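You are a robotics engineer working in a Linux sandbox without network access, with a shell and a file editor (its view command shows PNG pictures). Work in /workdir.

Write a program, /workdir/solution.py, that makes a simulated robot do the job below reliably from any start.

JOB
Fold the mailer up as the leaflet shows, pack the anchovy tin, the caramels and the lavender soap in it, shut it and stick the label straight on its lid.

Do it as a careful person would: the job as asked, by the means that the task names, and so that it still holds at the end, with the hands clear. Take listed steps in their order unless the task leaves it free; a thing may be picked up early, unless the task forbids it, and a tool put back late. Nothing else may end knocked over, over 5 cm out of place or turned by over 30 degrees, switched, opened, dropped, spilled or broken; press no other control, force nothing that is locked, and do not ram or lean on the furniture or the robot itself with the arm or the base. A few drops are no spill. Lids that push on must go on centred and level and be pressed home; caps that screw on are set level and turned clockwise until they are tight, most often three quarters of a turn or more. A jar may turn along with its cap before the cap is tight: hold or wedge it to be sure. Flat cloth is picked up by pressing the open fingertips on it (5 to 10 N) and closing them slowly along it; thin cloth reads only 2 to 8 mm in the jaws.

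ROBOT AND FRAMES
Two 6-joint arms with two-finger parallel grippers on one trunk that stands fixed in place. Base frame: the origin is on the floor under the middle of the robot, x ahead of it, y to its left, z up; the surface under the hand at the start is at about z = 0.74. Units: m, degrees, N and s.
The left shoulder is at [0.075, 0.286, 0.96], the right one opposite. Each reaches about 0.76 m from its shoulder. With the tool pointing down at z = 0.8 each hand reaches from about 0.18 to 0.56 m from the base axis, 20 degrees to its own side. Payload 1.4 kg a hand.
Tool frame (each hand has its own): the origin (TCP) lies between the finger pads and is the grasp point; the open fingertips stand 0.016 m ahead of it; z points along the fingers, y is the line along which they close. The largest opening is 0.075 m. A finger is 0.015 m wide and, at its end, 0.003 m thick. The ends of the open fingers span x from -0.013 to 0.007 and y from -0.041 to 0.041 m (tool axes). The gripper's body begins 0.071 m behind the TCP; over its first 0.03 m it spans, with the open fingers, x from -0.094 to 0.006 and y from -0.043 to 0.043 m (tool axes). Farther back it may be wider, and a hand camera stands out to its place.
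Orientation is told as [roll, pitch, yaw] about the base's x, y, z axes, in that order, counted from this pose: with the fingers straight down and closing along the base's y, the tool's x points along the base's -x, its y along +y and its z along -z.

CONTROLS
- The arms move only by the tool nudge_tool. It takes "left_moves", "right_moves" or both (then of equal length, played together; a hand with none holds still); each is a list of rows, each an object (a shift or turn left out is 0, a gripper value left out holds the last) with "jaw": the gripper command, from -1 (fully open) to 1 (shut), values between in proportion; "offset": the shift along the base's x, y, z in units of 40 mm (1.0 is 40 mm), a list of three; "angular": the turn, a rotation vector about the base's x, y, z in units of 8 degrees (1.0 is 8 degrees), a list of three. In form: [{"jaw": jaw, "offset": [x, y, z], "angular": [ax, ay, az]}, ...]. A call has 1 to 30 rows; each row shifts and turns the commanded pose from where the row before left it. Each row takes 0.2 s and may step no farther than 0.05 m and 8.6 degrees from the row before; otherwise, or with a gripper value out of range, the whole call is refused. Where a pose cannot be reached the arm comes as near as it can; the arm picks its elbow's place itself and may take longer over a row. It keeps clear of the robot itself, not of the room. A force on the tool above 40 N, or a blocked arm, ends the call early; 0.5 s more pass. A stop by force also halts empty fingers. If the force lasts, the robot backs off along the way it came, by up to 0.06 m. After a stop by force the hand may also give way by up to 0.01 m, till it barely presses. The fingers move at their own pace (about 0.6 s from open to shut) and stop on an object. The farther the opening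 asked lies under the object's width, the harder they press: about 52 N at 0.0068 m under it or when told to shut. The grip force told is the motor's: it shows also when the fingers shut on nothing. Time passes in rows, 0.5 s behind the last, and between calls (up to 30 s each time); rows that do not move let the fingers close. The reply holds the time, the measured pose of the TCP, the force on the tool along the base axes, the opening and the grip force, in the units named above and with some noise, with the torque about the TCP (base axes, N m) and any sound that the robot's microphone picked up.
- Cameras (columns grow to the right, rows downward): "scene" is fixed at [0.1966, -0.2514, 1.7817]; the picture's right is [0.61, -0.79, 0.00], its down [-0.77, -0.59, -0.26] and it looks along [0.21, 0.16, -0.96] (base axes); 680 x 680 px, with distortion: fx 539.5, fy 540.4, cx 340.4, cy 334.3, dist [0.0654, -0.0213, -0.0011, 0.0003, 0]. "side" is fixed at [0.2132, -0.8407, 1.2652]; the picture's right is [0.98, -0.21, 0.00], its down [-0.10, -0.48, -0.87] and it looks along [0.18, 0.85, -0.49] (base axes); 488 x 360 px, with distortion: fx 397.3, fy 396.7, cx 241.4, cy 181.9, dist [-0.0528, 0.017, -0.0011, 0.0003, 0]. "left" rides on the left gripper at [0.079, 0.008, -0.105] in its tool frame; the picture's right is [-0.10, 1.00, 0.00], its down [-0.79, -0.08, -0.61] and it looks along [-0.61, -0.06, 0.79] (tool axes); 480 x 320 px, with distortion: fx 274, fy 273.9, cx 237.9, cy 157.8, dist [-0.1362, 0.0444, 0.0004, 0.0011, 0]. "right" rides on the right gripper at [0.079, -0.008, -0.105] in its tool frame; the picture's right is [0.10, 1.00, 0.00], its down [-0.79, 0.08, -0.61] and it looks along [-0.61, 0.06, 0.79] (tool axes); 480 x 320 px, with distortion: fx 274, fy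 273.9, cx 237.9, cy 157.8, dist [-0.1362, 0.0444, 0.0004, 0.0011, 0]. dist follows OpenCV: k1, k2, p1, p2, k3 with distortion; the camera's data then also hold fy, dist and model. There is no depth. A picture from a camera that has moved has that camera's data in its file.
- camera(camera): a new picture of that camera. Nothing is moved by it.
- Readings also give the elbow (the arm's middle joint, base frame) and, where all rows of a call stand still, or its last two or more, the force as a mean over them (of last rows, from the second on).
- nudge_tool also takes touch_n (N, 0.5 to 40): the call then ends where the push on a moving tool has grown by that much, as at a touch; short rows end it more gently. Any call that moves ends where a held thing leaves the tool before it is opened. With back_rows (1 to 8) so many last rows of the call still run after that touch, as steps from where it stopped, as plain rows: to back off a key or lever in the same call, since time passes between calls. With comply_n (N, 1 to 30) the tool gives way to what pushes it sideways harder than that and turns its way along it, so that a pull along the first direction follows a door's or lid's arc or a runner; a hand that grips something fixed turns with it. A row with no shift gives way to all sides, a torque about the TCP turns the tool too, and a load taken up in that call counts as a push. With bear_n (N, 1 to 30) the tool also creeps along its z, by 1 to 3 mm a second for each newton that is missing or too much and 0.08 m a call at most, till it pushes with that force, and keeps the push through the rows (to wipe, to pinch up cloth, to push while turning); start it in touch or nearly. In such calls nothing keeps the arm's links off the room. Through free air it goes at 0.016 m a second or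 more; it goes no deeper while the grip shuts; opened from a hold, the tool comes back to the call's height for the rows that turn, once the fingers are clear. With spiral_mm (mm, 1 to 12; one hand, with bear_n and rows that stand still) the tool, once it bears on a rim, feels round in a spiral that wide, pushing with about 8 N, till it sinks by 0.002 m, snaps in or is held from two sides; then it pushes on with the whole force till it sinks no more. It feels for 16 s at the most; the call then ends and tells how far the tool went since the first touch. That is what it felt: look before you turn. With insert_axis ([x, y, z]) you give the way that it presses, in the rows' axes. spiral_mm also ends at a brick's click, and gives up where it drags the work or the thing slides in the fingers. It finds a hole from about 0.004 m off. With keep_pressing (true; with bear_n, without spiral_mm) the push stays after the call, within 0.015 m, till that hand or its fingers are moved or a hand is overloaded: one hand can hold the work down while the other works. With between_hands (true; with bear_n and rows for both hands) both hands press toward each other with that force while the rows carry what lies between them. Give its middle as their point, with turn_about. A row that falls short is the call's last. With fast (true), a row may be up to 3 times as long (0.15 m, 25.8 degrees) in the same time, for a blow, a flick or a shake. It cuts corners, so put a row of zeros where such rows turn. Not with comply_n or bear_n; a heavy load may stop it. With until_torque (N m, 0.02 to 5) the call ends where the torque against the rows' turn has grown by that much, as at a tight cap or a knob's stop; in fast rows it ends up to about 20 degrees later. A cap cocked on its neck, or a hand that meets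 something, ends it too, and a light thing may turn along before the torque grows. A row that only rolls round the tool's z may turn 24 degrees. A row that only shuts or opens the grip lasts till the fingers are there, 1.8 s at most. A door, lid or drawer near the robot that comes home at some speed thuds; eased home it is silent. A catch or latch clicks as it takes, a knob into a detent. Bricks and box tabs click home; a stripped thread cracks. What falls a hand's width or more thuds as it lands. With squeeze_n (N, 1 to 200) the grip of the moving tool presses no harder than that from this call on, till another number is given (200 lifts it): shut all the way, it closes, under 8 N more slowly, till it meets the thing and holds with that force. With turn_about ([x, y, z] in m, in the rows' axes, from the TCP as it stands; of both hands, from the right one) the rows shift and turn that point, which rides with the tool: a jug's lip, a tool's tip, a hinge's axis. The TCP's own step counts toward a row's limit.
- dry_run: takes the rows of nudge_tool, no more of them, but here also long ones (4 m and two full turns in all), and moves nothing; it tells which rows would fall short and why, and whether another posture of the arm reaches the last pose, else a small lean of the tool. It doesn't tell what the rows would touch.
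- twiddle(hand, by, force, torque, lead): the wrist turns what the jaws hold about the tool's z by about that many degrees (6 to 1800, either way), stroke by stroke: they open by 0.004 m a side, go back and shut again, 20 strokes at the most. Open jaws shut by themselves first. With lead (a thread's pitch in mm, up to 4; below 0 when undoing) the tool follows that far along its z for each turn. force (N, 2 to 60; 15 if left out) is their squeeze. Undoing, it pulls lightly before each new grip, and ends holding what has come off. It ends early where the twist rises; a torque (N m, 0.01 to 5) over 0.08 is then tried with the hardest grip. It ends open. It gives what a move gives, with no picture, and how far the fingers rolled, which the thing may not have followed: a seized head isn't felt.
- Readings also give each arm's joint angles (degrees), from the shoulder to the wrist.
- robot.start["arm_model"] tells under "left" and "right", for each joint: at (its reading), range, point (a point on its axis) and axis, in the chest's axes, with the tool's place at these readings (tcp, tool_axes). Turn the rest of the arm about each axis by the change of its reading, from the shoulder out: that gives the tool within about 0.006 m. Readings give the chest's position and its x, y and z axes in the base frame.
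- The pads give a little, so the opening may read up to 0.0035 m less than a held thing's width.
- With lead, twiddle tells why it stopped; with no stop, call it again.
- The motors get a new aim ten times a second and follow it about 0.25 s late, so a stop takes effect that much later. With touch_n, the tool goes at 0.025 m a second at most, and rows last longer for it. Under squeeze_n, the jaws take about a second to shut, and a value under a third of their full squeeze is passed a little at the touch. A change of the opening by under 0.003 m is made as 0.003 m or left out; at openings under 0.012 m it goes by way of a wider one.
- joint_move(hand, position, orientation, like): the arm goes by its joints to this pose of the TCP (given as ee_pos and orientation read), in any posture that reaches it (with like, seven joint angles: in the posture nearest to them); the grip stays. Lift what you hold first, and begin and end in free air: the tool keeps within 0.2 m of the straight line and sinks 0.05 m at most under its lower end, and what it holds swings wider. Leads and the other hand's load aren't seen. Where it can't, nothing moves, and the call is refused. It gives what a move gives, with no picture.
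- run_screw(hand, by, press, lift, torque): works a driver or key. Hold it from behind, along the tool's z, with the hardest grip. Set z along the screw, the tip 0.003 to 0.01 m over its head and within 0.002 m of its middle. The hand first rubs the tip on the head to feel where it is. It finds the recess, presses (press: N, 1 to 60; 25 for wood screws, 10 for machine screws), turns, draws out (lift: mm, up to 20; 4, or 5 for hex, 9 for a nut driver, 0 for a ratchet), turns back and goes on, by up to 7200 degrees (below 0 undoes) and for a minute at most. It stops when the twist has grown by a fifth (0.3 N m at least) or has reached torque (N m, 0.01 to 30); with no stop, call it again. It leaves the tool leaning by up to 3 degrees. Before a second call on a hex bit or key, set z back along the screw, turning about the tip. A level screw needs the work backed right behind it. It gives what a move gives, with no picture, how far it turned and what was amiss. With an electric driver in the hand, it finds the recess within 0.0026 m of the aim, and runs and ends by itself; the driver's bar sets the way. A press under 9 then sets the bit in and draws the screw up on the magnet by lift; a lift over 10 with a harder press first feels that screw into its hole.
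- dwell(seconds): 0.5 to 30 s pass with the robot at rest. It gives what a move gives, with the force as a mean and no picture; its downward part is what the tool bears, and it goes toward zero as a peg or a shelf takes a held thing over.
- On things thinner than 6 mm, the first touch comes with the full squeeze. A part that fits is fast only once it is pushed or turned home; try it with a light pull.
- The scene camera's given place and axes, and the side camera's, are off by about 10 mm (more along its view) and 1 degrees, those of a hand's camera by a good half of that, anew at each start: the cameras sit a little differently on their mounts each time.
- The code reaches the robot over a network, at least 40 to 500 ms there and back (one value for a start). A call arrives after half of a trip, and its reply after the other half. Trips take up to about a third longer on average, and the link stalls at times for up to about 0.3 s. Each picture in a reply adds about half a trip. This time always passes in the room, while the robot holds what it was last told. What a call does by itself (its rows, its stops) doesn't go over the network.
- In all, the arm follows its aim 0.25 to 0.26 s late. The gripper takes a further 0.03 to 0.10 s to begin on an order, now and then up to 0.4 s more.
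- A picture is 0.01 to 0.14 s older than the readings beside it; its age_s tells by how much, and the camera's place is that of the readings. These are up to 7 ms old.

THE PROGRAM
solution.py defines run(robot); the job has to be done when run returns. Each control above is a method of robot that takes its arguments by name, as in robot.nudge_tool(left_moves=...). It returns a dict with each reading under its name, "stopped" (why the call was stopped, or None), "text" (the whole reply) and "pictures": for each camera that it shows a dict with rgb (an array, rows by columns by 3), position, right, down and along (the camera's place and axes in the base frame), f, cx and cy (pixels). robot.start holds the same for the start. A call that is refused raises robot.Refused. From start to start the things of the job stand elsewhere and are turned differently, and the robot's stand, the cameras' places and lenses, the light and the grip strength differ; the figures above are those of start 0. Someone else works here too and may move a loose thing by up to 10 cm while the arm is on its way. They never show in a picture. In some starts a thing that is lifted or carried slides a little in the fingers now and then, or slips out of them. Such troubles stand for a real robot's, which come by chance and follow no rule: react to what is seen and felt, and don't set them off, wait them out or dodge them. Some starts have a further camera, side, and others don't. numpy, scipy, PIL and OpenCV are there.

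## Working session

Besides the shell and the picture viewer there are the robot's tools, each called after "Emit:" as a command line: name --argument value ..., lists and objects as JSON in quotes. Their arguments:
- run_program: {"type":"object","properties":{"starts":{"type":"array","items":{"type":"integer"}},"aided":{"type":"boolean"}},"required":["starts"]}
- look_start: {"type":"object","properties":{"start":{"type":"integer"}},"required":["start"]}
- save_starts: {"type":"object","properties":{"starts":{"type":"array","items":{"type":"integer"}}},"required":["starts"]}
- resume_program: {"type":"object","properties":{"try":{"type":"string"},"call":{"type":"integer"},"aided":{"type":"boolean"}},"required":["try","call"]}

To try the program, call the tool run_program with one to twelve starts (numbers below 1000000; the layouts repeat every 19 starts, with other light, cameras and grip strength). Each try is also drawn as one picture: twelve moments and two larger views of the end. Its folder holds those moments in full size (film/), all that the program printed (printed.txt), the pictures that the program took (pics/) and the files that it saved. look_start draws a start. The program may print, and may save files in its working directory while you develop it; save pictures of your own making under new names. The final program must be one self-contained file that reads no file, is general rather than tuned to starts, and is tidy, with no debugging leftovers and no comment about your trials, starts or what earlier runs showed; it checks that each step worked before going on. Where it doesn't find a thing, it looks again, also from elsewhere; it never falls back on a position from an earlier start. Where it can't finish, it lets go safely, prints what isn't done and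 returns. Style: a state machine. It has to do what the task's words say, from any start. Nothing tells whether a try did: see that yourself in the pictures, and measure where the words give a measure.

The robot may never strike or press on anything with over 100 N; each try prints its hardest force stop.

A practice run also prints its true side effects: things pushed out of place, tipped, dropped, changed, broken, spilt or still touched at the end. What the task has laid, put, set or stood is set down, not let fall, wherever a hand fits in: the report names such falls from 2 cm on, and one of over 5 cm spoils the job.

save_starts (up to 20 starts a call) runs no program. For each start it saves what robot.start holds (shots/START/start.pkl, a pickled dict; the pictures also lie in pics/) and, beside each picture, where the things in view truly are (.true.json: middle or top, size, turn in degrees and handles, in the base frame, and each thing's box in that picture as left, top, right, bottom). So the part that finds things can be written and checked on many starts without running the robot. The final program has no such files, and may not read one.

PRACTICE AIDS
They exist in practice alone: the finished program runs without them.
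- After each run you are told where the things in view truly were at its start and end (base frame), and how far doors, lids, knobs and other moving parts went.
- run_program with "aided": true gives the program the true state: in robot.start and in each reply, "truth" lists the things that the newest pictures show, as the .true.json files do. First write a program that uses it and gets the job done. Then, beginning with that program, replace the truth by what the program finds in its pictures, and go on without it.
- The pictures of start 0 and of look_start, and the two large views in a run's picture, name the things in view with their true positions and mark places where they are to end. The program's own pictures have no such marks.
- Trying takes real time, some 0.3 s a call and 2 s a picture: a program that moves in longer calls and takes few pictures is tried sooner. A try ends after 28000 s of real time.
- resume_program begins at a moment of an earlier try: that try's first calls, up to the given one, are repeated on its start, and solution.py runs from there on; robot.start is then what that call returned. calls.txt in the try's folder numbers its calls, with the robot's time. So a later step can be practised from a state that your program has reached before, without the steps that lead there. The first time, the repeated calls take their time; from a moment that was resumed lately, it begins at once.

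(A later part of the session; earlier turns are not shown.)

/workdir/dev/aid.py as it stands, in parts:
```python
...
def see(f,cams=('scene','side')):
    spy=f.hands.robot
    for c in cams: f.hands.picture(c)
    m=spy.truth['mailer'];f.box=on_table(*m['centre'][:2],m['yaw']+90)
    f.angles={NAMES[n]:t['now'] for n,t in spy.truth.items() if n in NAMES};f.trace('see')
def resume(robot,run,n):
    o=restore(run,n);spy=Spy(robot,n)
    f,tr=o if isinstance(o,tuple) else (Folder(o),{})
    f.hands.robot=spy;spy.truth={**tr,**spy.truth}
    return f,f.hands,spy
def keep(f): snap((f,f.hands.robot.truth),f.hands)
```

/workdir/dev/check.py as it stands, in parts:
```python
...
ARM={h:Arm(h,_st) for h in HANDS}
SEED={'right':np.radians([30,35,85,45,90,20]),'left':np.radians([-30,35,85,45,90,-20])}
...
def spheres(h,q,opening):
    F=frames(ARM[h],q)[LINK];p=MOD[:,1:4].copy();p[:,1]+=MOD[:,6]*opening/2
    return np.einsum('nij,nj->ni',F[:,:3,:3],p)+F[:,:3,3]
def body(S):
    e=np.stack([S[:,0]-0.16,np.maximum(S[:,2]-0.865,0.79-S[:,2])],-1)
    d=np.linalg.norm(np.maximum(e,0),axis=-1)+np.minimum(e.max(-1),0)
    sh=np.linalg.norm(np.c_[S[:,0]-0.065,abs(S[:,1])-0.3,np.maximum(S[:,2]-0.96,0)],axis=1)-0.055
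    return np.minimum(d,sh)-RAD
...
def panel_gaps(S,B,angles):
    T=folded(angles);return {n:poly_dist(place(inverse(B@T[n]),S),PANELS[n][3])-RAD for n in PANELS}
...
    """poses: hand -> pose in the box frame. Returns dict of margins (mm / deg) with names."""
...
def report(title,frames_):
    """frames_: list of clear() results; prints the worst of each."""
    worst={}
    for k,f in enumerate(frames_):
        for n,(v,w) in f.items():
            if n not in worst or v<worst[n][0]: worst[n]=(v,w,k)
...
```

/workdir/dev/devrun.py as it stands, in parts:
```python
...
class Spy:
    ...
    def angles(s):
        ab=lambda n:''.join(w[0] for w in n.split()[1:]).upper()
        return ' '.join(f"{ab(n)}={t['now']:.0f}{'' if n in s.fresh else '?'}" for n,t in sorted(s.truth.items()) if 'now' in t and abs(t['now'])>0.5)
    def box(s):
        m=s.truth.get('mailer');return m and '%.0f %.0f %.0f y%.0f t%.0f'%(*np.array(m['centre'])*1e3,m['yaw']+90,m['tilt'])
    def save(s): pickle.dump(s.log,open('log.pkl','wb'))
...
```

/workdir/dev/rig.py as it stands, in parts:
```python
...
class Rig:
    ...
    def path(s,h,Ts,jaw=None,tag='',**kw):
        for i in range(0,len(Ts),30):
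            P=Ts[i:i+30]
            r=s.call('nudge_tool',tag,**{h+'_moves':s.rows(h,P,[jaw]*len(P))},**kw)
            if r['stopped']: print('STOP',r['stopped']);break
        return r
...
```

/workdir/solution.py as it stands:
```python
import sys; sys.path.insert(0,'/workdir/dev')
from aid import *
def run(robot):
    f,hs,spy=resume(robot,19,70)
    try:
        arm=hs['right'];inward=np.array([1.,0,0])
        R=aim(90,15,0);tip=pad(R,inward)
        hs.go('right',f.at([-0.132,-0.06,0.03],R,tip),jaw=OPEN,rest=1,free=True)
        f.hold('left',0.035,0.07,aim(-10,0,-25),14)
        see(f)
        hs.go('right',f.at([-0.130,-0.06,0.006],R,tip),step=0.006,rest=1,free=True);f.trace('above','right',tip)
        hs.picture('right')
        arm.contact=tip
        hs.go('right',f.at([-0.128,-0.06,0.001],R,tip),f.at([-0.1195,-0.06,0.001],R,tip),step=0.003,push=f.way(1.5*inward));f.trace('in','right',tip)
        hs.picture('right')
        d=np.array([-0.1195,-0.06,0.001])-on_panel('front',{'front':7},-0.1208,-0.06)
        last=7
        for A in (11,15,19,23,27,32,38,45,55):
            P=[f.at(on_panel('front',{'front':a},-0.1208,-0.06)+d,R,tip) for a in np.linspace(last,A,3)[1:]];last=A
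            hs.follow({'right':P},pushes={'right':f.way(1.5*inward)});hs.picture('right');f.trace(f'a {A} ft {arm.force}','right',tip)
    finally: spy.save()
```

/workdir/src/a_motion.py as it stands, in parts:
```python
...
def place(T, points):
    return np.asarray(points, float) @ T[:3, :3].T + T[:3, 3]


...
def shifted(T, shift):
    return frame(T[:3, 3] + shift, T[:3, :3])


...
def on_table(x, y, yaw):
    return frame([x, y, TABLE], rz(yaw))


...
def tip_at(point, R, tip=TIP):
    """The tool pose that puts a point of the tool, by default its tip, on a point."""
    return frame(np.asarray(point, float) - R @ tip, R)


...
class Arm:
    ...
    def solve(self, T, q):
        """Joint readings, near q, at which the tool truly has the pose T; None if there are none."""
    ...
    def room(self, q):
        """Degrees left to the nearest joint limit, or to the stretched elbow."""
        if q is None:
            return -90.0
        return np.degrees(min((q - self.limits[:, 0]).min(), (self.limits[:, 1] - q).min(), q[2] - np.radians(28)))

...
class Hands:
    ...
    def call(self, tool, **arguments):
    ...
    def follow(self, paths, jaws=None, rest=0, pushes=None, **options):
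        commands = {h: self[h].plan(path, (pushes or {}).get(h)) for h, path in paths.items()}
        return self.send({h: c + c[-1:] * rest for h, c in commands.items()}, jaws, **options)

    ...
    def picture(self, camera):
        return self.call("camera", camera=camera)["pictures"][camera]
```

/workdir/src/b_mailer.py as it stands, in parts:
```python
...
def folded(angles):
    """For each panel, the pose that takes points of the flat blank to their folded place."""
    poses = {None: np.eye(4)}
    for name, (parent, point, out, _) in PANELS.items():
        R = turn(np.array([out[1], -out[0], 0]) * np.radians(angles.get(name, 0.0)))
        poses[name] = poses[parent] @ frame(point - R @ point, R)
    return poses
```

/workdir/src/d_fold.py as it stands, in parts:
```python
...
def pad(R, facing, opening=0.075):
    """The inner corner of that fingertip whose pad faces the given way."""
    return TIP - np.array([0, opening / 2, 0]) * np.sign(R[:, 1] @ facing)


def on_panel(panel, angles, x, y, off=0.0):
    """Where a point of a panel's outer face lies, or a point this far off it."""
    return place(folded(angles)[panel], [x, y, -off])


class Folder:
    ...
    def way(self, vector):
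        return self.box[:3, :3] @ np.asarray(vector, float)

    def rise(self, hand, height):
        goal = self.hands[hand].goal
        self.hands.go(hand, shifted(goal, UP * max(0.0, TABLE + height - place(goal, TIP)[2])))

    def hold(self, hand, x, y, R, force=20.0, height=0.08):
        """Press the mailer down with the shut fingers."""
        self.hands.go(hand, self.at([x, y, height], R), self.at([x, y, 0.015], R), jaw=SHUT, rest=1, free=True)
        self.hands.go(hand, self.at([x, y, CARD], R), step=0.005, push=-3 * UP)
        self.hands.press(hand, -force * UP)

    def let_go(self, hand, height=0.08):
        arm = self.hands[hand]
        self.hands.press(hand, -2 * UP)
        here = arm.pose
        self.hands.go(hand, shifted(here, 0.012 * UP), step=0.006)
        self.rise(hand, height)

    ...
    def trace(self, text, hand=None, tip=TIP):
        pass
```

View /workdir/pics/m.png

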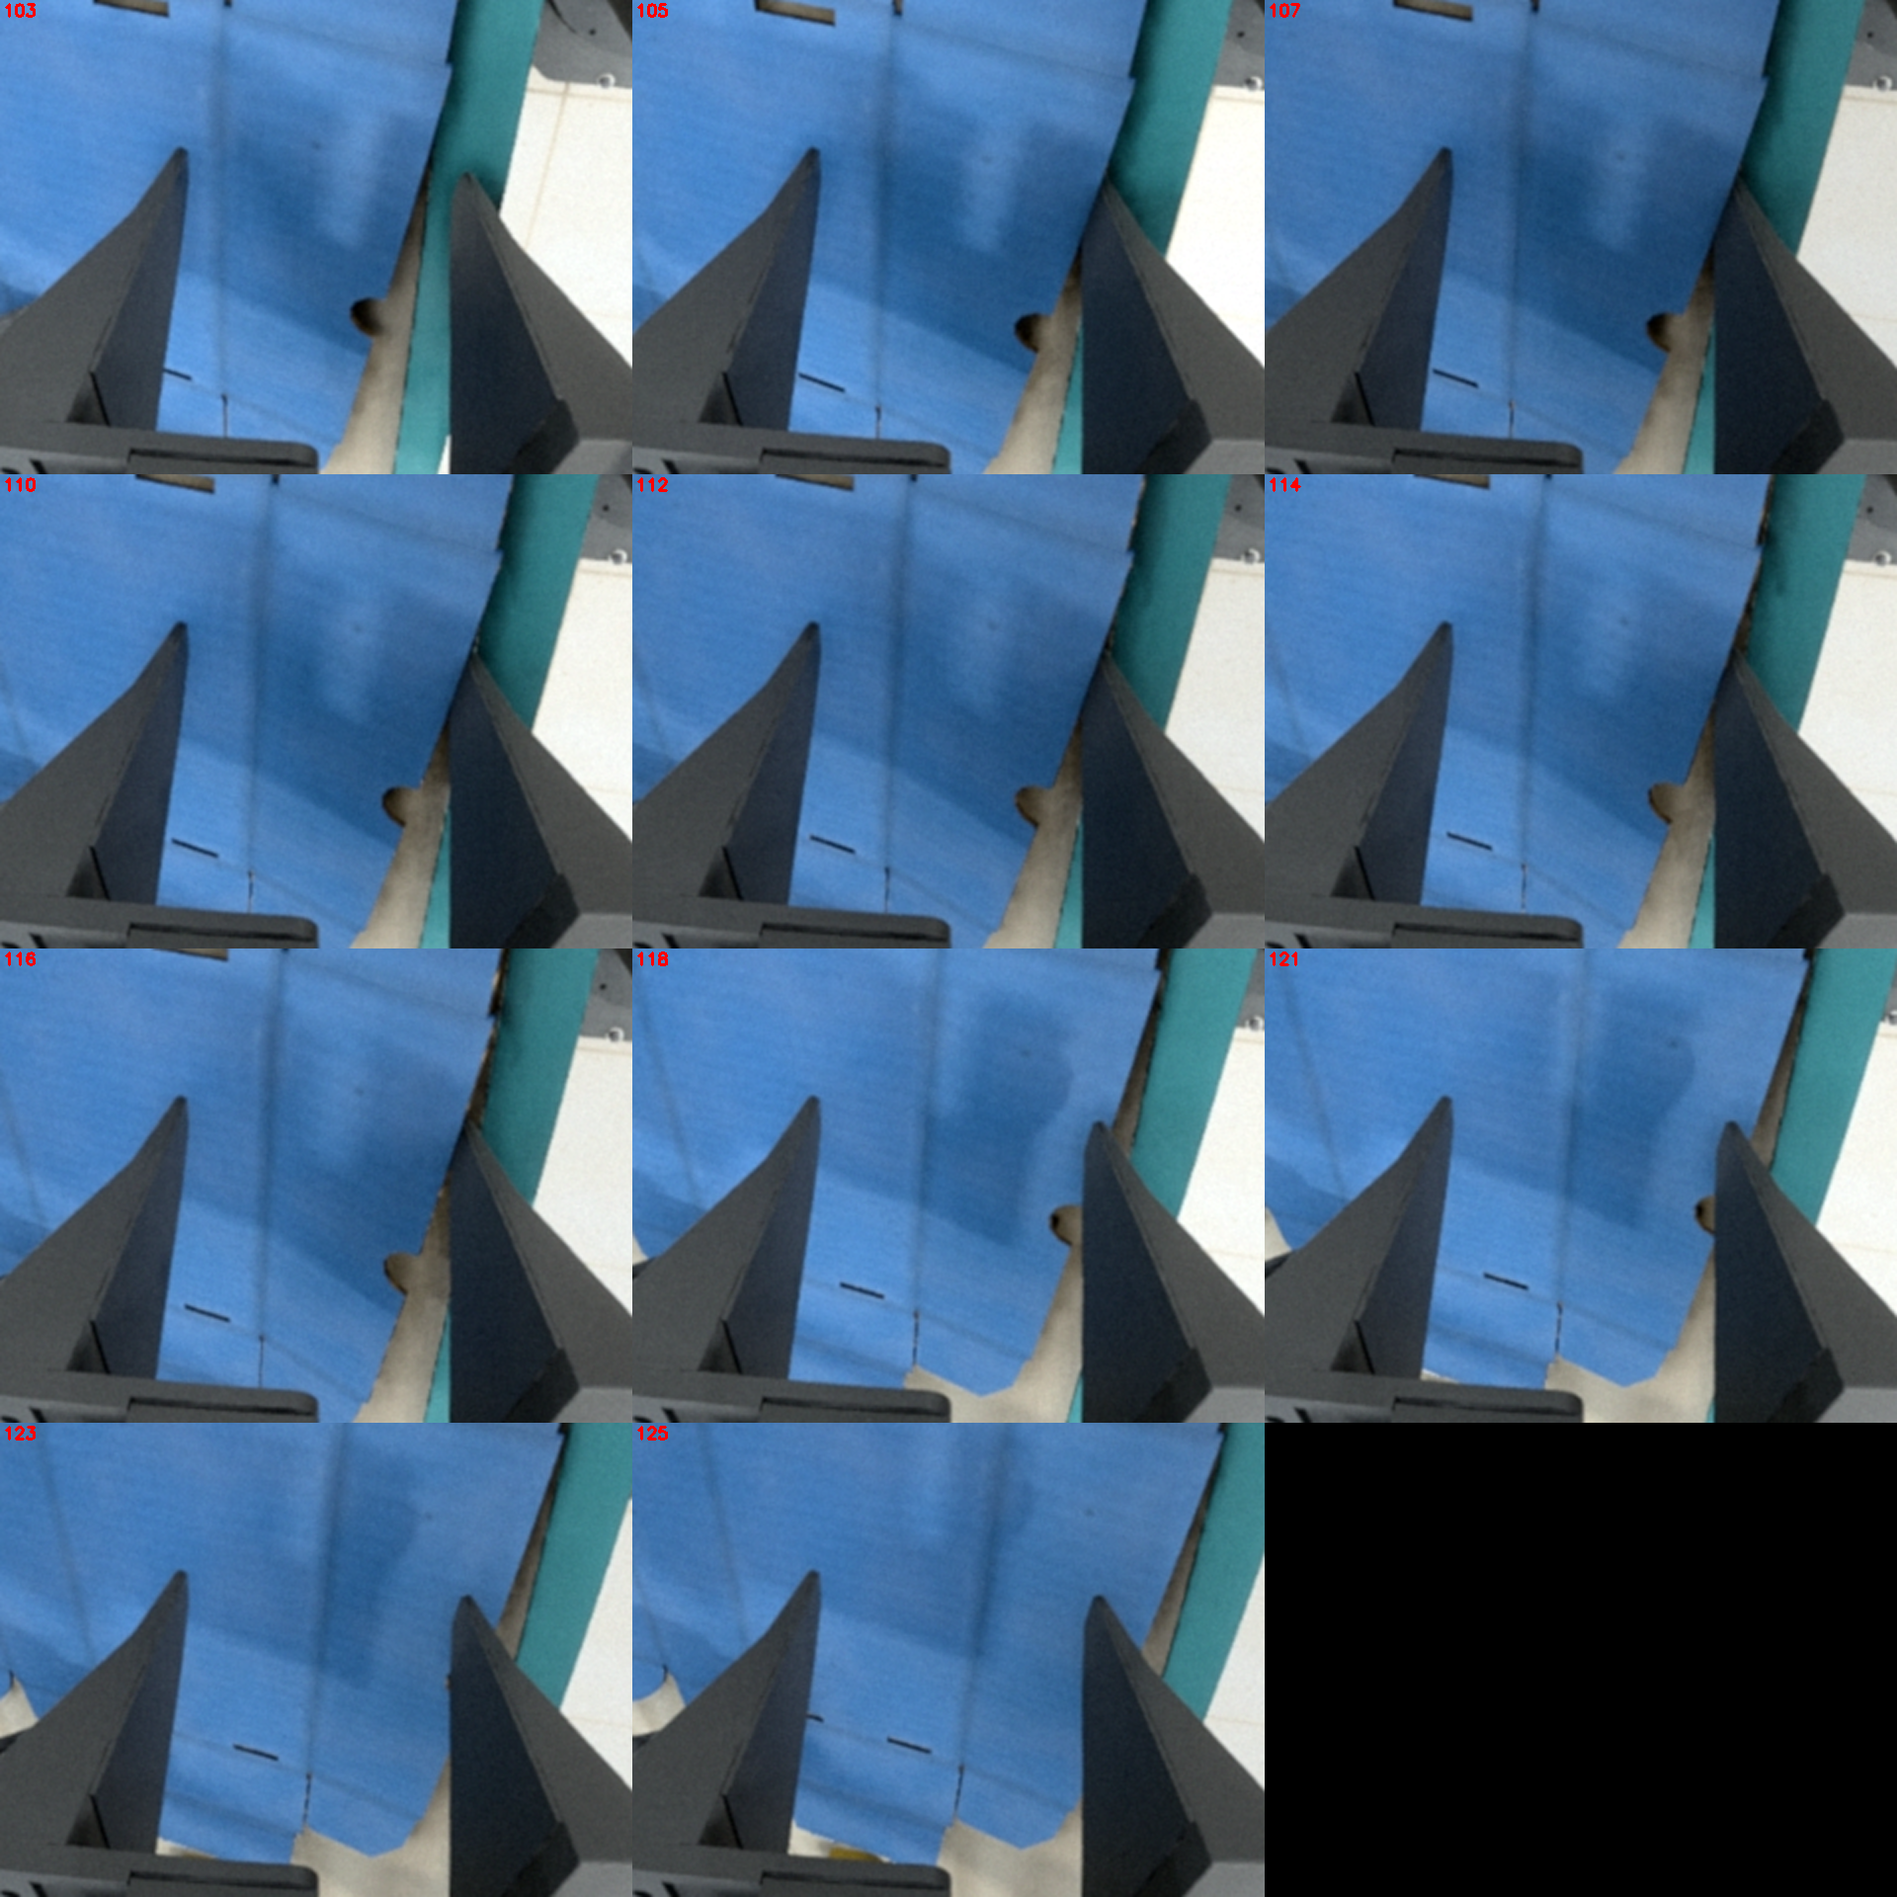

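View /workdir/start0/pics/000_scene.png

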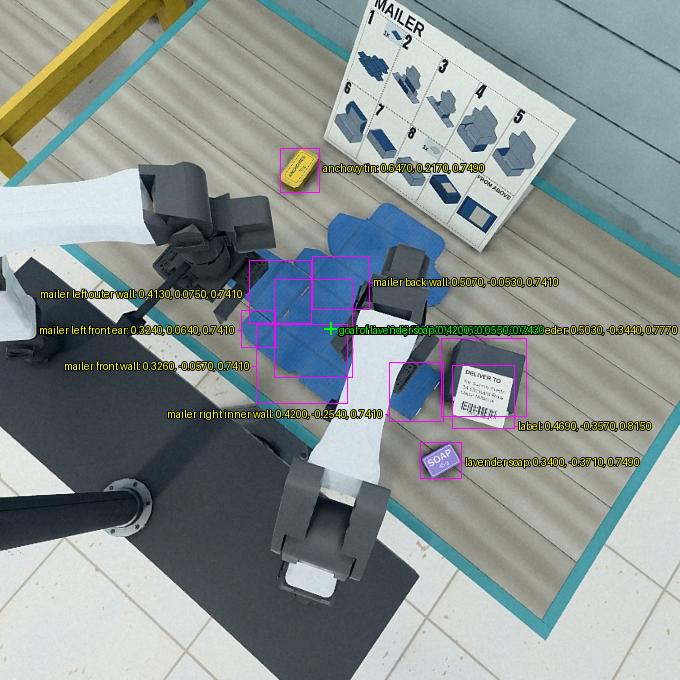

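```bash
cd /workdir; cat dev/check.py; cat dev/coll.py; cat runs/019_start5/solution.py; cat runs/019_start5/printed.txt | cut -c1-170
```

```text
"""Offline clearance checks."""
from devrun import *
from sol import *
_st=pickle.load(open('/workdir/shots/5/start.pkl','rb'))
ARM={h:Arm(h,_st) for h in HANDS}
SEED={'right':np.radians([30,35,85,45,90,20]),'left':np.radians([-30,35,85,45,90,-20])}
def frames(arm,q):
    T,p,a=arm.chain(q)
    d=p[3]-p[2];d=d-a[3]*(d@a[3]);d=turn(a[3]*np.arctan2(0.06,0.245))@unit(d)
    return np.array([frame(p[3],np.c_[d,a[3],np.cross(d,a[3])]),frame(p[3],np.c_[-a[4],a[3],np.cross(-a[4],a[3])]),frame(p[5],np.c_[-a[4],np.cross(a[5],-a[4]),a[5]]),T])
def _model():
    M=[('fore',0,x,0,0,.03,0,0) for x in (-.18,-.13,-.085,-.04)]
    M+=[('j4',1,0,.012,0,.033,1,0),('l4',1,.03,0,-.04,.03,0,0),('j5',1,.04,0,-.074,.033,0,0),('l5',2,0,0,-.03,.03,0,0),('wrist',3,-.044,0,-.14,.031,0,0),('wrist',3,-.044,0,-.11,.031,0,0)]
    M+=[('body',3,x,y,-.086,.015,1,0) for x in (-.08,-.056,-.032,-.009) for y in (.01,.029)]+[('rail',3,-.085,.035,-.105,.016,1,0),('rail',3,-.044,.04,-.1,.014,1,0)]
    M+=[('cam',3,.088,0,-.115,.025,0,0),('stalk',3,.04,0,-.125,.012,0,0)]
    for z,t in ((-.06,.024),(-.045,.017),(-.03,.011),(-.018,.008),(-.008,.006),(0.002,.0045),(.010,.0035)):
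        r=max(t/2,.003);back=np.interp(z,[-.058,-.03,.016],[-.094,-.047,-.005])+r*1.3
        for x in np.linspace(.007-r,min(back,.007-r),int((.007-back)/max(1.5*r,.008))+2): M.append(('finger' if z<-.01 else 'tip',3,x,t-r,z,r,1,1))
    M+=[(m[0],m[1],m[2],-m[3],m[4],m[5],m[6],-m[7]) for m in M if m[6]]
    return np.array([m[0] for m in M]),np.array([m[1:] for m in M])
NAME,MOD=_model();RAD=MOD[:,4];LINK=MOD[:,0].astype(int)
def spheres(h,q,opening):
    F=frames(ARM[h],q)[LINK];p=MOD[:,1:4].copy();p[:,1]+=MOD[:,6]*opening/2
    return np.einsum('nij,nj->ni',F[:,:3,:3],p)+F[:,:3,3]
def body(S):
    e=np.stack([S[:,0]-0.16,np.maximum(S[:,2]-0.865,0.79-S[:,2])],-1)
    d=np.linalg.norm(np.maximum(e,0),axis=-1)+np.minimum(e.max(-1),0)
    sh=np.linalg.norm(np.c_[S[:,0]-0.065,abs(S[:,1])-0.3,np.maximum(S[:,2]-0.96,0)],axis=1)-0.055
    return np.minimum(d,sh)-RAD
def poly_dist(P,poly):
    a=poly;b=np.roll(poly,-1,0);d=b-a;v=P[:,None,:2]-a
    t=np.clip((v*d).sum(-1)/(d*d).sum(-1),0,1);e=np.linalg.norm(v-t[...,None]*d,axis=-1).min(1)
    c=((a[:,1]>P[:,1,None])!=(b[:,1]>P[:,1,None]))&(v[...,0]<d[:,0]*v[...,1]/np.where(d[:,1]==0,1e-9,d[:,1]))
    return np.hypot(np.where(c.sum(1)%2,0,e),P[:,2]-CARD/2)-CARD/2
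def panel_gaps(S,B,angles):
    T=folded(angles);return {n:poly_dist(place(inverse(B@T[n]),S),PANELS[n][3])-RAD for n in PANELS}
def clear(B,angles,poses,openings=None,touch=None,seeds=None,push=None):
    """poses: hand -> pose in the box frame. Returns dict of margins (mm / deg) with names."""
    out={};S={};C={}
    for h,P in poses.items():
        q=ARM[h].solve(B@P,(seeds or SEED)[h]);room=ARM[h].room(q)
        out[h[0]+' room']=(room,'' if q is None else 'j%d'%np.minimum(q-ARM[h].limits[:,0],ARM[h].limits[:,1]-q).argmin())
        if q is None: continue
        if seeds: seeds[h]=q
        S[h]=spheres(h,q,(openings or {}).get(h,0));qc=q+ARM[h].levers(q).T@(B[:3,:3]@np.array((push or {}).get(h,[0,0,0.])))/STIFFNESS;C[h]=spheres(h,qc,(openings or {}).get(h,0));b=np.minimum(body(S[h]),body(C[h]));out[h[0]+' room']=(min(room,ARM[h].room(qc)+5),out[h[0]+' room'][1]);out[h[0]+' robot']=(b.min()*1e3,NAME[b.argmin()])
        t=np.where(MOD[:,3]*(LINK==3)+(LINK!=3)*-1>-0.035,1,S[h][:,2]-TABLE-RAD);out[h[0]+' table']=(t.min()*1e3,NAME[t.argmin()])
        best=(999,'')
        for n,d in panel_gaps(S[h],B,angles).items():
            if n in (touch or {}).get(h,()): d=np.where((NAME=='tip')|(NAME=='finger'),1,d)
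            elif abs(folded(angles)[n][2,2]-1)<1e-6 and abs(folded(angles)[n][2,3])<1e-6: continue
            best=min(best,(d.min()*1e3,f'{NAME[d.argmin()]}/{n}'))
        out[h[0]+' card']=best
    if len(S)==2:
        d=np.min([np.linalg.norm(X['left'][:,None]-Y['right'][None],axis=-1) for X in (S,C) for Y in (S,C)],0)-RAD[:,None]-RAD;a,b=np.unravel_index(d.argmin(),d.shape)
        out['hands']=(d.min()*1e3,f'{NAME[a]}/{NAME[b]}')
    return out
def report(title,frames_):
    """frames_: list of clear() results; prints the worst of each."""
    worst={}
    for k,f in enumerate(frames_):
        for n,(v,w) in f.items():
            if n not in worst or v<worst[n][0]: worst[n]=(v,w,k)
    print(title,'|',' | '.join(f'{n} {v:.0f} {w}@{k}' for n,(v,w,k) in worst.items() if v<(25 if 'room' in n or 'table' in n else 40)))
from devrun import *
from sol import *
import re,collections
st=pickle.load(open('/workdir/shots/5/start.pkl','rb'))
A={h:Arm(h,st) for h in HANDS}
D=pickle.load(open('/workdir/runs/016_start5/dry.pkl','rb'))
def frames(arm,q):
    T,p,a=arm.chain(q)
    d=p[3]-p[2];d=d-a[3]*(d@a[3]);d=turn(a[3]*np.arctan2(0.06,0.245))@unit(d)
    fore=frame(p[3],np.c_[d,a[3],np.cross(d,a[3])])
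    l4=frame(p[3],np.c_[-a[4],a[3],np.cross(-a[4],a[3])])
    l5=frame(p[5],np.c_[-a[4],np.cross(a[5],-a[4]),a[5]])
    return np.array([fore,l4,l5,T])
S_=[];c=collections.Counter()
for d in D:
    m=re.search(r'right hand would fall short.*?\(row (\d+): ([^;]*); short by ([\d.]+)',d['text'])
    why=m.group(2) if m else 'none';c[d['kind'],why]+=1
    k=int(m.group(1))-1 if m else None
    if m and ('meet' not in why or k==0): continue
    kind='hh' if (m and 'other' in why) else 'body' if m else d['kind']
    q=d['qr'][-1] if k is None else (d['qr'][k]+d['qr'][k-1])/2
    S_.append((kind,d['jaw']==OPEN,k is not None,frames(A['left'],d['ql']),frames(A['right'],q)))
print(c)
kind=np.array([s[0]=='hh' for s in S_]);op=np.array([s[1] for s in S_]);hit=np.array([s[2] for s in S_]);FL=np.array([s[3] for s in S_]);FR=np.array([s[4] for s in S_])
# link, x,y,z,r, mirrored, finger
M=[(0,-.18,0,0,.03,0,0),(0,-.13,0,0,.03,0,0),(0,-.085,0,0,.03,0,0),(0,-.04,0,0,.03,0,0),(1,0,.012,0,.033,1,0),(1,.03,0,-.04,.03,0,0),(1,.03,0,-.074,.035,0,0),(2,0,0,-.035,.033,0,0),
   (3,-.044,0,-.14,.033,0,0),(3,-.044,0,-.11,.035,0,0),(3,-.075,.022,-.087,.022,1,0),(3,-.044,.024,-.087,.022,1,0),(3,-.012,.022,-.087,.022,1,0),
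   (3,-.005,.012,-.055,.013,1,1),(3,-.035,.012,-.055,.013,1,1),(3,-.065,.012,-.06,.013,1,1),(3,-.002,.005,-.025,.009,1,1),(3,-.025,.005,-.025,.009,1,1),(3,-.003,.002,0,.009,1,1),(3,.088,0,-.115,.02,0,0),(3,.04,0,-.125,.01,0,0)]
M=np.array(M);link=M[:,0].astype(int)
def spheres(F,m):
    out=[];R=[]
    for s in (1,-1):
        for i in range(len(m)):
            if s<0 and not M[i,5]: continue
            p=np.tile(m[i,:3],(len(F),1));p[:,1]=s*(p[:,1]+0.0375*op*M[i,6])
            f=F[:,link[i]];out.append(np.einsum('nij,nj->ni',f[:,:3,:3],p)+f[:,:3,3]);R.append(m[i,3])
    return np.stack(out,1),np.array(R)
def dist(x):
    m=M[:,1:5]+x[:-3].reshape(-1,4)*0.008*np.c_[np.ones(len(M)),M[:,5],np.ones((len(M),2))]
    L,r=spheres(FL,m);R,_=spheres(FR,m)
    d=(np.linalg.norm(L[:,:,None]-R[:,None],axis=-1)-r[:,None]-r).reshape(len(L),-1).min(1)
    fx,top,bot=np.array([0.16,0.85,0.79])+x[-3:]*0.02
    e=np.stack([R[...,0]-fx,np.maximum(R[...,2]-top,bot-R[...,2])],-1)
    b=(np.linalg.norm(np.maximum(e,0),axis=-1)+np.minimum(e.max(-1),0)-r).min(1)
    return np.where(kind,d,b),m,(fx,top,bot)
def f(x):
    d=dist(x)[0];return np.r_[np.where(hit,d,np.minimum(d,0))/0.004,x]
x=np.zeros(len(M)*4+3);d=dist(x)[0]
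for k in (1,0): print('before',k,np.percentile(d[hit&(kind==k)],[2,10,50,90,98])*1e3)
r=least_squares(f,x,loss='soft_l1',f_scale=2,max_nfev=60);d,m,b=dist(r.x)
for k in (1,0):
  for o in (0,1): print('after',k,o,(hit&(kind==k)&(op==o)).sum(),np.percentile(d[hit&(kind==k)&(op==o)],[2,10,50,90,98])*1e3)
print(np.c_[link,m*1e3,M[:,5:]],np.array(b)*1e3)
import sys; sys.path.insert(0,'/workdir/dev')
from aid import *
def run(robot):
    f,hs,spy=resume(robot,17,24)
    try:
        f.let_go('left');hs.go('left',f.at([0.0,0.2,0.1],aim(0,0,-20)))
        see(f)
        arm=hs['right'];inward=np.array([1.,0,0]);edge=np.array([-0.1208,-0.045,0])
        for N,D in ((6,12),(10,16)):
            R=aim(90,2,0);tip=pad(R,inward);lead=pad(R,-inward)
            hs.go('right',f.at(edge-0.005*inward+0.03*UP,R,tip),jaw=OPEN,rest=1,free=True)
            hs.go('right',f.at(edge-0.005*inward+0.008*UP,R,tip),step=0.006,rest=1,free=True);f.trace('above','right',tip)
            hs.go('right',f.at(edge-0.005*inward,R,tip),step=0.003,push=-8*UP,rest=1);f.trace('down','right',tip);f.trace('down','right',lead)
            arm.contact=(tip+3*lead)/4;hs.press('right',-D*UP)
            hs.grip('right',SHUT,squeeze_n=N);w=arm.opening;print('opening',w,hs.reply['right_grip_force'])
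            hs.call('dwell',seconds=0.5);w=arm.opening;print('opening',w,hs.reply['right_grip_force'])
            hs.picture('right')
            tip=pad(R,inward,w);lead=pad(R,-inward,w);f.trace('shut','right',tip);f.trace('shut','right',lead)
            arm.contact=lead;P=place(inverse(f.box)@arm.pose,lead);P[2]=CARD;last=0
            for A in (4,8,14,22,30):
                hs.follow({'right':[f.at(P,ry(a)@R,lead) for a in np.linspace(last,A,4)[1:]]},pushes={'right':-D*UP});last=A
                print('w',arm.opening,end=' ');f.trace(f'a {A}','right',tip)
            hs.call('dwell',seconds=3);f.trace('held','right',tip)
            hs.picture('side')
            hs.grip('right',OPEN,squeeze_n=200);f.let_go('right',0.04);arm.contact=TIP
            see(f)
            if f.angles['front']>6: break
        keep(f)
    finally: spy.save()
[30] see  |  | 377 -11 741 y-7 t0
[32] above r [-126.4  -45.5    9. ] miss [ 0.6  0.5 -1. ] felt [0.2 0.1 0.1] |  | 377 -11 741 y-7 t0
[33] down r [-128.8  -46.     0.6] miss [ 3.   1.  -0.6] felt [ 0.5 -0.1 -9.3] |  | 377 -11 742 y-7 t0
[33] down r [-53.8 -46.1   2.8] miss [ 3.   1.1 -0.2] felt [ 0.5 -0.1 -9.3] |  | 377 -11 742 y-7 t0
opening 0.0652 6.7
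opening 0.0652 6.8
[37] shut r [-122.9  -45.8    0.3] miss [ 2.   0.8 -0.1] felt [  0.4  -0.4 -14.3] |  | 375 -10 742 y-7 t0
[37] shut r [-57.7 -46.    2.7] miss [ 2.   1.  -0.3] felt [  0.4  -0.4 -14.3] |  | 375 -10 742 y-7 t0
w 0.065 [38] a 4 r [-123.   -44.9    4.6] miss [ 0.1 -1.   0.5] felt [  0.3  -0.5 -15. ] | FW=4 | 375 -10 741 y-7 t0
w 0.065 [39] a 8 r [-122.6  -44.6    8.8] miss [ 0.1 -1.4  0.9] felt [ -0.   -0.8 -15.3] | FW=8 | 375 -10 741 y-7 t0
w 0.0648 [40] a 14 r [-121.2  -44.5   15.5] miss [-0.3 -1.4  0.9] felt [ -0.3  -0.7 -15.1] | FW=14 | 375 -10 741 y-7 t0
w 0.0436 [41] a 22 r [-113.6  -43.2   21.1] miss [-5.4 -2.8  4. ] felt [ -0.6  -0.2 -11. ] | FW=3 | 376 -10 742 y-7 t0
w 0.0172 [42] a 30 r [-105.1  -42.3   21.6] miss [-10.3  -3.7  11.8] felt [-1.2 -0.2 -8.8] | FW=3 | 372 -9 742 y-8 t0
[43] held r [-103.1  -40.9   17.6] miss [-12.2  -5.   15.8] felt [-1.3 -0.3 -7.6] | FW=3 | 368 -8 742 y-8 t0
[50] see  | FW=3 | 369 -9 742 y-8 t0
[52] above r [-126.   -43.9    8.4] miss [ 0.2 -1.1 -0.4] felt [-0.  -0.4 -1. ] | FW=3 | 369 -9 742 y-8 t0
[53] down r [-127.5  -45.4    0.3] miss [ 1.7  0.4 -0.3] felt [ 0.3 -0.2 -9.4] | FW=3 | 369 -9 742 y-8 t0
[53] down r [-52.5 -45.5   2.9] miss [ 1.7  0.5 -0.3] felt [ 0.3 -0.2 -9.4] | FW=3 | 369 -9 742 y-8 t0
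opening 0.0668 7.2
opening 0.0668 6.9
[57] shut r [-123.8  -45.5   -0.1] miss [2.  0.5 0.3] felt [  0.4  -0.3 -17.7] | FW=3 | 366 -8 742 y-8 t0
[57] shut r [-57.  -45.6   2.2] miss [2.  0.6 0.3] felt [  0.4  -0.3 -17.7] | FW=3 | 366 -8 742 y-8 t0
w 0.0668 [58] a 4 r [-123.3  -45.1    4.1] miss [-0.4 -0.5  1.1] felt [  0.2  -0.5 -19.1] | FW=7 | 366 -8 741 y-8 t0
w 0.0644 [59] a 8 r [-123.3  -44.6    9.2] miss [-0.1 -1.   0.6] felt [  0.1  -0.4 -18.4] | FW=9 | 367 -8 741 y-8 t0
w 0.0642 [60] a 14 r [-122.1  -44.5   15.5] miss [-0.3 -1.1  1.2] felt [ -0.2  -0.4 -17.3] | FW=15 | 367 -8 741 y-8 t0
w 0.064 [61] a 22 r [-118.9  -43.9   24.4] miss [-0.8 -1.7  1.2] felt [ -0.2  -0.2 -16.3] | FW=23 | 367 -8 741 y-8 t0
w 0.0408 [62] a 30 r [-108.3  -43.5   27. ] miss [-7.7 -2.1  7.1] felt [ -0.9   0.1 -15. ] | FW=8 | 367 -8 742 y-8 t0
[63] held r [-100.4  -39.8   17.1] miss [-15.6  -5.8  17.1] felt [ -1.8  -0.3 -12.2] | FW=7 | 361 -6 742 y-9 t0
[70] see  | FW=7 | 364 -7 742 y-9 t0
--- snapshot at call 70
```

```bash
cd /workdir; cat >> src/d_fold.py <<'EOF'

    def swing(self, hand, angles, station, force=0.0, most=10.0, step=6.0, gain=150.0):
        """Turn a panel through the angles; station(angle) gives the pose, the way the panel moves and a further push.

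        The push that the crease needs is found on the way, from how far the fingertip trails.
        """
        arm = self.hands[hand]
        marks = np.concatenate([np.linspace(a, b, max(2, int(abs(b - a) / step) + 2))[1:]
                                for a, b in zip(angles, angles[1:])])
        for last, mark in zip(np.r_[angles[0], marks], marks):
            poses, normals, pushes = zip(*[station(a) for a in np.linspace(last, mark, 3)[1:]])
            self.hands.follow({hand: [self.box @ T for T in poses]},
                              pushes={hand: [self.way(p + force * n) for p, n in zip(pushes, normals)]})
            lag = (place(arm.goal, arm.contact) - place(arm.pose, arm.contact)) @ self.way(normals[-1])
            self.trace(f"swing {mark:.0f} force {force:.1f}", hand, arm.contact)
            force = np.clip(force + gain * lag, 0.0, most)
        return force
EOF
cat > dev/t1.py <<'EOF'
from check import *
B=on_table(0.364,-0.007,-9)
def front(a,Y=-0.02):
    tilt=np.interp(a,[50,110,150],[25,5,0]);R=aim(90,tilt,20)
    w=np.interp(a,[95,125],[0.075,0.075]);tip=pad(R,np.array([1.,0,0]),w)
    h=np.interp(a,[30,70],[0.008,0.014]);g=np.radians(max(0,90-tilt-a))
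    return tip_at(on_panel('front',{'front':a},-0.1208+h*np.cos(g),Y,h*np.sin(g)),R,tip)
for lean in (-25,-35):
  for Y0 in (0.015,0.03):
    H=tip_at([0.015,Y0,CARD],aim(-10,0,lean))
    report(f'{lean} {Y0}',[clear(B,{'front':a},{'right':front(a),'left':H},{'right':0.075},{'right':['front'],'left':['floor']},push={'left':[0,0,-20.],'right':[5,0,2.]}) for a in (8,30,50,70,90,110,125,140)])
EOF
cd dev; python3 t1.py
```

```text
-25 0.015 | r robot 19 rail@0 | l card 19 finger/front@7 | hands -16 rail/finger@7
-25 0.03 | r robot 19 rail@0 | l card 19 finger/front@7 | hands -12 rail/finger@7
-35 0.015 | r robot 19 rail@0 | l card 14 cam/front@4 | hands -7 rail/finger@7
-35 0.03 | r robot 19 rail@0 | l card 16 cam/left front ear@4 | hands 6 rail/finger@7
```

```bash
cd /workdir; cat > dev/t2.py <<'EOF'
from check import *
import itertools,sys
def score(B,ang,P,h,push):
    c=clear(B,ang,{h:P},{h:0},{h:[]},push={h:push})
    return c
def margins(B,a,R,h='left',r=0.11,Y=0.078):
    s=SIDE[h];ang={'back':a,'front':84}
    n=folded(ang)['back'][:3,2]
    P=tip_at(on_panel('back',ang,r,s*Y,0.003),R)
    q=ARM[h].solve(B@P,SEED[h]);room=ARM[h].room(q)
    if room<3: return None
    S_=spheres(h,q,0);g=panel_gaps(S_,B,ang);near=np.linalg.norm(S_-place(B@P,TIP),axis=1)<0.014
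    card=min((np.where(near,1,d).min(),k) for k,d in g.items())
    return room,card[0]*1e3,card[1],(S_[:,2]-TABLE-RAD).min()*1e3,body(S_).min()*1e3
for x0,yaw in ((0.36,0),(0.36,25),(0.36,45)):
  B=on_table(x0,0,yaw)
  for a in (30,50,70):
    best=[]
    for w,ah,le in itertools.product(range(-150,91,30),range(-60,1,10),range(-60,-19,10)):
        m=margins(B,a,aim(w,ah,le))
        if m: best.append((min(m[0]/2,m[1],m[3],m[4]/3),w,ah,le,m))
    best.sort(reverse=True)
    for b in best[:2]: print(x0,yaw,a,b[1:4],'room %.0f card %.1f %s table %.0f robot %.0f'%b[4])
EOF
cd dev; time python3 t2.py
```

```text
0.36 0 30 (-60, 0, -20) room 44 card 1.7 back table 25 robot 237
0.36 0 30 (-90, 0, -20) room 48 card 1.0 back table 25 robot 252
0.36 0 50 (-90, 0, -20) room 47 card -2.2 back table 39 robot 244
0.36 0 50 (-120, 0, -60) room 22 card -2.5 left back ear table 13 robot 207
0.36 0 70 (90, -30, -50) room 8 card 1.3 left wing table 13 robot 268
0.36 0 70 (90, -20, -60) room 27 card -0.5 left wing table -1 robot 252
0.36 25 30 (-60, 0, -20) room 63 card 1.7 back table 25 robot 149
0.36 25 30 (-90, 0, -20) room 65 card 1.0 back table 25 robot 184
0.36 25 50 (-30, -50, -50) room 4 card 1.1 back table 9 robot 189
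0.36 25 50 (0, -40, -50) room 26 card -1.2 back table 1 robot 185
0.36 25 70 (-90, -50, -50) room 12 card 5.7 back table 8 robot 207
0.36 25 70 (90, -50, -30) room 13 card 5.1 left back ear table 30 robot 209
0.36 45 30 (-60, 0, -20) room 54 card 1.7 back table 25 robot 82
0.36 45 30 (-90, 0, -20) room 53 card 1.0 back table 25 robot 105
0.36 45 50 (-60, -60, -50) room 11 card 3.9 back table 16 robot 114
0.36 45 50 (-60, -60, -40) room 18 card 3.4 back table 24 robot 127
0.36 45 70 (-90, -60, -20) room 17 card 7.7 back table 46 robot 161
0.36 45 70 (-90, -60, -30) room 23 card 7.6 back table 38 robot 146
real	0m9.830s
user	0m9.952s
sys	0m0.056s
```

```bash
cd /workdir; cat > solution.py <<'EOF'
import sys; sys.path.insert(0,'/workdir/dev')
from aid import *
def run(robot):
    f,hs,spy=resume(robot,19,70)
    try:
        arm=hs['right'];inward=np.array([1.,0,0]);Y=-0.025
        def station(a):
            tilt=np.interp(a,[50,110,150],[25,5,0]);R=aim(90,tilt,15);tip=pad(R,inward)
            h=np.interp(a,[30,70],[0.007,0.014]);g=np.radians(max(0,90-tilt-a));T=folded({'front':a})['front']
            return tip_at(place(T,[-0.1208+h*np.cos(g),Y,-h*np.sin(g)]),R,tip),T[:3,2],T[:3,0]*np.interp(a,[35,70],[4,0])
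        P,_,push=station(7);arm.contact=tip=pad(P[:3,:3],inward)
        hs.go('right',f.box@shifted(P,[-0.014,0,0.03]),jaw=OPEN,rest=1,free=True)
        f.hold('left',0.015,0.025,aim(-10,0,-30),20)
        see(f)
        hs.go('right',f.box@shifted(P,[-0.014,0,0.007]),step=0.006,rest=1,free=True);f.trace('above','right',tip)
        hs.go('right',f.box@shifted(P,[-0.012,0,0.0]),step=0.003,push=-1.5*UP);f.trace('down','right',tip)
        hs.go('right',f.box@P,step=0.003,push=f.way(push-1.0*UP));f.trace('in','right',tip)
        hs.picture('right')
        F=f.swing('right',[7,60],station,1.5)
        hs.picture('right');hs.picture('side')
        F=f.swing('right',[60,120],station,F,step=10)
        hs.picture('right');hs.picture('side')
        f.let_go('left');hs.go('left',f.at([0.0,0.2,0.1],aim(0,0,-20)))
        F=f.swing('right',[120,140],station,F,step=7)
        hs.call('dwell',seconds=8);f.trace('held','right',tip);hs.picture('side')
        for a in (130,120,110,100,90,80,70):
            P,n,_=station(a);hs.go('right',f.box@P,push=f.way(n*F*max(0,(a-90)/50)));f.trace(f'back {a}','right',tip)
        arm.contact=TIP;f.rise('right',0.12);see(f)
        keep(f)
    finally: spy.save()
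EOF
```

```text
(no output)
```

Emit:
resume_program --try "runs/019_start5" --call 70 --aided true

```text
start 5: the program crashed; ended at 155 s after 33 calls; force stops 0; side effects: gp box front is still touched; picture: runs/022_start5/film.png
truly, at the start (base frame, m): mailer middle [0.387, -0.059, 0.741], turned -102.0 degrees; anchovy tin middle [0.393, 0.273, 0.749], turned -74.0 degrees; mailer inside top [0.391, -0.06, 0.743], turned -102.0 degrees; caramels middle [0.613, 0.199, 0.749], turned 107.0 degrees; lavender soap middle [0.326, -0.37, 0.749], turned 77.0 degrees; label middle [0.448, -0.416, 0.815], turned -95.0 degrees; mailer left front ear middle [0.326, 0.078, 0.741], turned to -0.0 degrees (shut 90.0, open 0.0); mailer front wall middle [0.299, -0.04, 0.741], turned to 0.0 degrees (shut 90.0, open 0.0); mailer left outer wall middle [0.415, 0.068, 0.741], turned to -0.0 degrees (shut 90.0, open 0.0); mailer right front ear middle [0.274, -0.159, 0.741], turned to -0.0 degrees (shut 90.0, open 0.0); mailer left wall top middle [0.422, 0.102, 0.741], turned to 0.0 degrees (shut 90.0, open 0.0); mailer right outer wall middle [0.359, -0.186, 0.741], turned to -0.0 degrees (shut 90.0, open 0.0); mailer right wall top middle [0.352, -0.22, 0.741], turned to 0.0 degrees (shut 90.0, open 0.0); mailer left inner wall middle [0.429, 0.135, 0.741], turned to 0.0 degrees (shut 90.0, open 0.0); mailer right inner wall middle [0.345, -0.254, 0.741], turned to 0.0 degrees (shut 90.0, open 0.0); mailer right back ear middle [0.448, -0.197, 0.741], turned to 0.0 degrees (shut 90.0, open 0.0)
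truly, at the end (base frame, m): mailer middle [0.41, -0.003, 0.746], turned -98.0 degrees; anchovy tin middle [0.395, 0.279, 0.749], turned -70.0 degrees; mailer inside top [0.414, -0.004, 0.748], turned -98.0 degrees; caramels middle [0.613, 0.199, 0.749], turned 107.0 degrees; lavender soap middle [0.326, -0.37, 0.749], turned 77.0 degrees; label middle [0.448, -0.416, 0.815], turned -95.0 degrees; mailer front wall middle [0.348, 0.006, 0.78], turned to 80.2 degrees (shut 90.0, open 0.0); mailer left front ear middle [0.365, 0.126, 0.779], turned to -0.0 degrees (shut 90.0, open 0.0); mailer right front ear middle [0.331, -0.114, 0.779], turned to 0.0 degrees (shut 90.0, open 0.0); mailer left outer wall middle [0.428, 0.126, 0.746], turned to -0.1 degrees (shut 90.0, open 0.0); mailer right outer wall middle [0.392, -0.132, 0.746], turned to 0.0 degrees (shut 90.0, open 0.0); mailer left wall top middle [0.432, 0.16, 0.746], turned to -0.0 degrees (shut 90.0, open 0.0); mailer back wall middle [0.499, -0.016, 0.742], turned to 1.7 degrees (shut 90.0, open 0.0); mailer left back ear middle [0.515, 0.105, 0.742], turned to 0.0 degrees (shut 90.0, open 0.0); mailer right wall top middle [0.387, -0.166, 0.746], turned to -0.0 degrees (shut 90.0, open 0.0); mailer right back ear middle [0.481, -0.135, 0.743], turned to 0.0 degrees (shut 90.0, open 0.0)
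truly, parts that move: mailer left front ear turns from 90 (shut) to 0 (open) degrees: -0 at the start, -0 to -0 on the way, -0 at the end; mailer front wall turns from 90 (shut) to 0 (open) degrees: 0 at the start, 0 to 118 on the way, 80.2 at the end; mailer left outer wall turns from 90 (shut) to 0 (open) degrees: -0 at the start, -0.1 to -0 on the way, -0.1 at the end; mailer right front ear turns from 90 (shut) to 0 (open) degrees: -0 at the start, -0 to -0 on the way, 0 at the end; mailer left wall top turns from 90 (shut) to 0 (open) degrees: 0 at the start, 0 to 0 on the way, -0 at the end; mailer right outer wall turns from 90 (shut) to 0 (open) degrees: -0 at the start, -0 to -0 on the way, 0 at the end; mailer right wall top turns from 90 (shut) to 0 (open) degrees: 0 at the start, 0 to 0 on the way, -0 at the end; mailer left inner wall turns from 90 (shut) to 0 (open) degrees: 0 at the start, 0 to 0 on the way, -0 at the end
s [ 4.8 -2.2 -0.6] felt [ 6.8  0.4 -3.4] | FW=47 | 364 -7 741 y-9 t0
[89] swing 60 force 5.3 r [-91.9 -22.9  44.7] miss [ 5.3 -2.1 -1.9] felt [ 7.1  0.6 -3.5] | FW=52 | 364 -7 741 y-9 t0
[92] swing 69 force 5.9 r [-66.8 -22.7  55.1] miss [-11.6  -2.3  -9.7] felt [ 4.6  1.2 -2.3] | FW=80 | 364 -7 741 y-9 t0
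[93] swing 77 force 3.7 r [-65.6 -22.   53.3] miss [-5.4 -3.  -5.6] felt [ 3.2  0.5 -3.1] | FW=82 | 364 -7 741 y-9 t0
[94] swing 86 force 2.7 r [-64.4 -21.9  52.9] miss [ 0.4 -3.1 -4. ] felt [ 3.1  0.2 -2.1] | FW=83 | 364 -7 741 y-9 t0
[95] swing 94 force 2.7 r [-56.8 -21.7  53.4] miss [-0.  -3.3 -4.2] felt [ 2.9  0.1 -1.8] | FW=91 | 364 -7 741 y-9 t0
[96] swing 103 force 2.8 r [-48.1 -22.1  52.6] miss [-1.7 -2.9 -4.2] felt [ 2.7  0.2 -2.2] | FW=101 | 364 -7 741 y-9 t0
[97] swing 111 force 2.7 r [-40.2 -21.9  50.6] miss [-2.6 -3.1 -4.2] felt [ 2.2 -0.  -1.7] | FW=110 | 364 -7 741 y-9 t0
[98] swing 120 force 2.5 r [-35.  -21.7  48.5] miss [-1.3 -3.3 -5. ] felt [ 2.2 -0.1 -2.1] | FW=117 | 364 -7 741 y-9 t0
   [103] >> left hand out of reach, approached as far as the arm can: row 3 (row 3: the arm would meet the other arm; short by 0.004 m and 0.0 degrees)
Traceback (most recent call last):
  File "solution.py", line 23, in run
    f.let_go('left');hs.go('left',f.at([0.0,0.2,0.1],aim(0,0,-20)))
    ~~~~~~~~^^^^^^^^
  File "/workdir/src/d_fold.py", line 44, in let_go
    self.rise(hand, height)
    ~~~~~~~~~^^^^^^^^^^^^^^
  File "/workdir/src/d_fold.py", line 31, in rise
    self.hands.go(hand, shifted(goal, UP * max(0.0, TABLE + height - place(goal, TIP)[2])))
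    ~~~~~~~~~~~~~^^^^^^^^^^^^^^^^^^^^^^^^^^^^^^^^^^^^^^^^^^^^^^^^^^^^^^^^^^^^^^^^^^^^^^^^^^
  File "/workdir/src/a_motion.py", line 334, in go
    return self.follow({hand: path[1:]}, {hand: jaw}, rest, {hand: push}, **options)
           ~~~~~~~~~~~^^^^^^^^^^^^^^^^^^^^^^^^^^^^^^^^^^^^^^^^^^^^^^^^^^^^^^^^^^^^^^
  File "/workdir/src/a_motion.py", line 327, in follow
    return self.send({h: c + c[-1:] * rest for h, c in commands.items()}, jaws, **options)
           ~~~~~~~~~^^^^^^^^^^^^^^^^^^^^^^^^^^^^^^^^^^^^^^^^^^^^^^^^^^^^^^^^^^^^^^^^^^^^^^
  File "/workdir/src/a_motion.py", line 319, in send
    raise Trouble("an arm fell short of its path")
sol.Trouble: an arm fell short of its path
```

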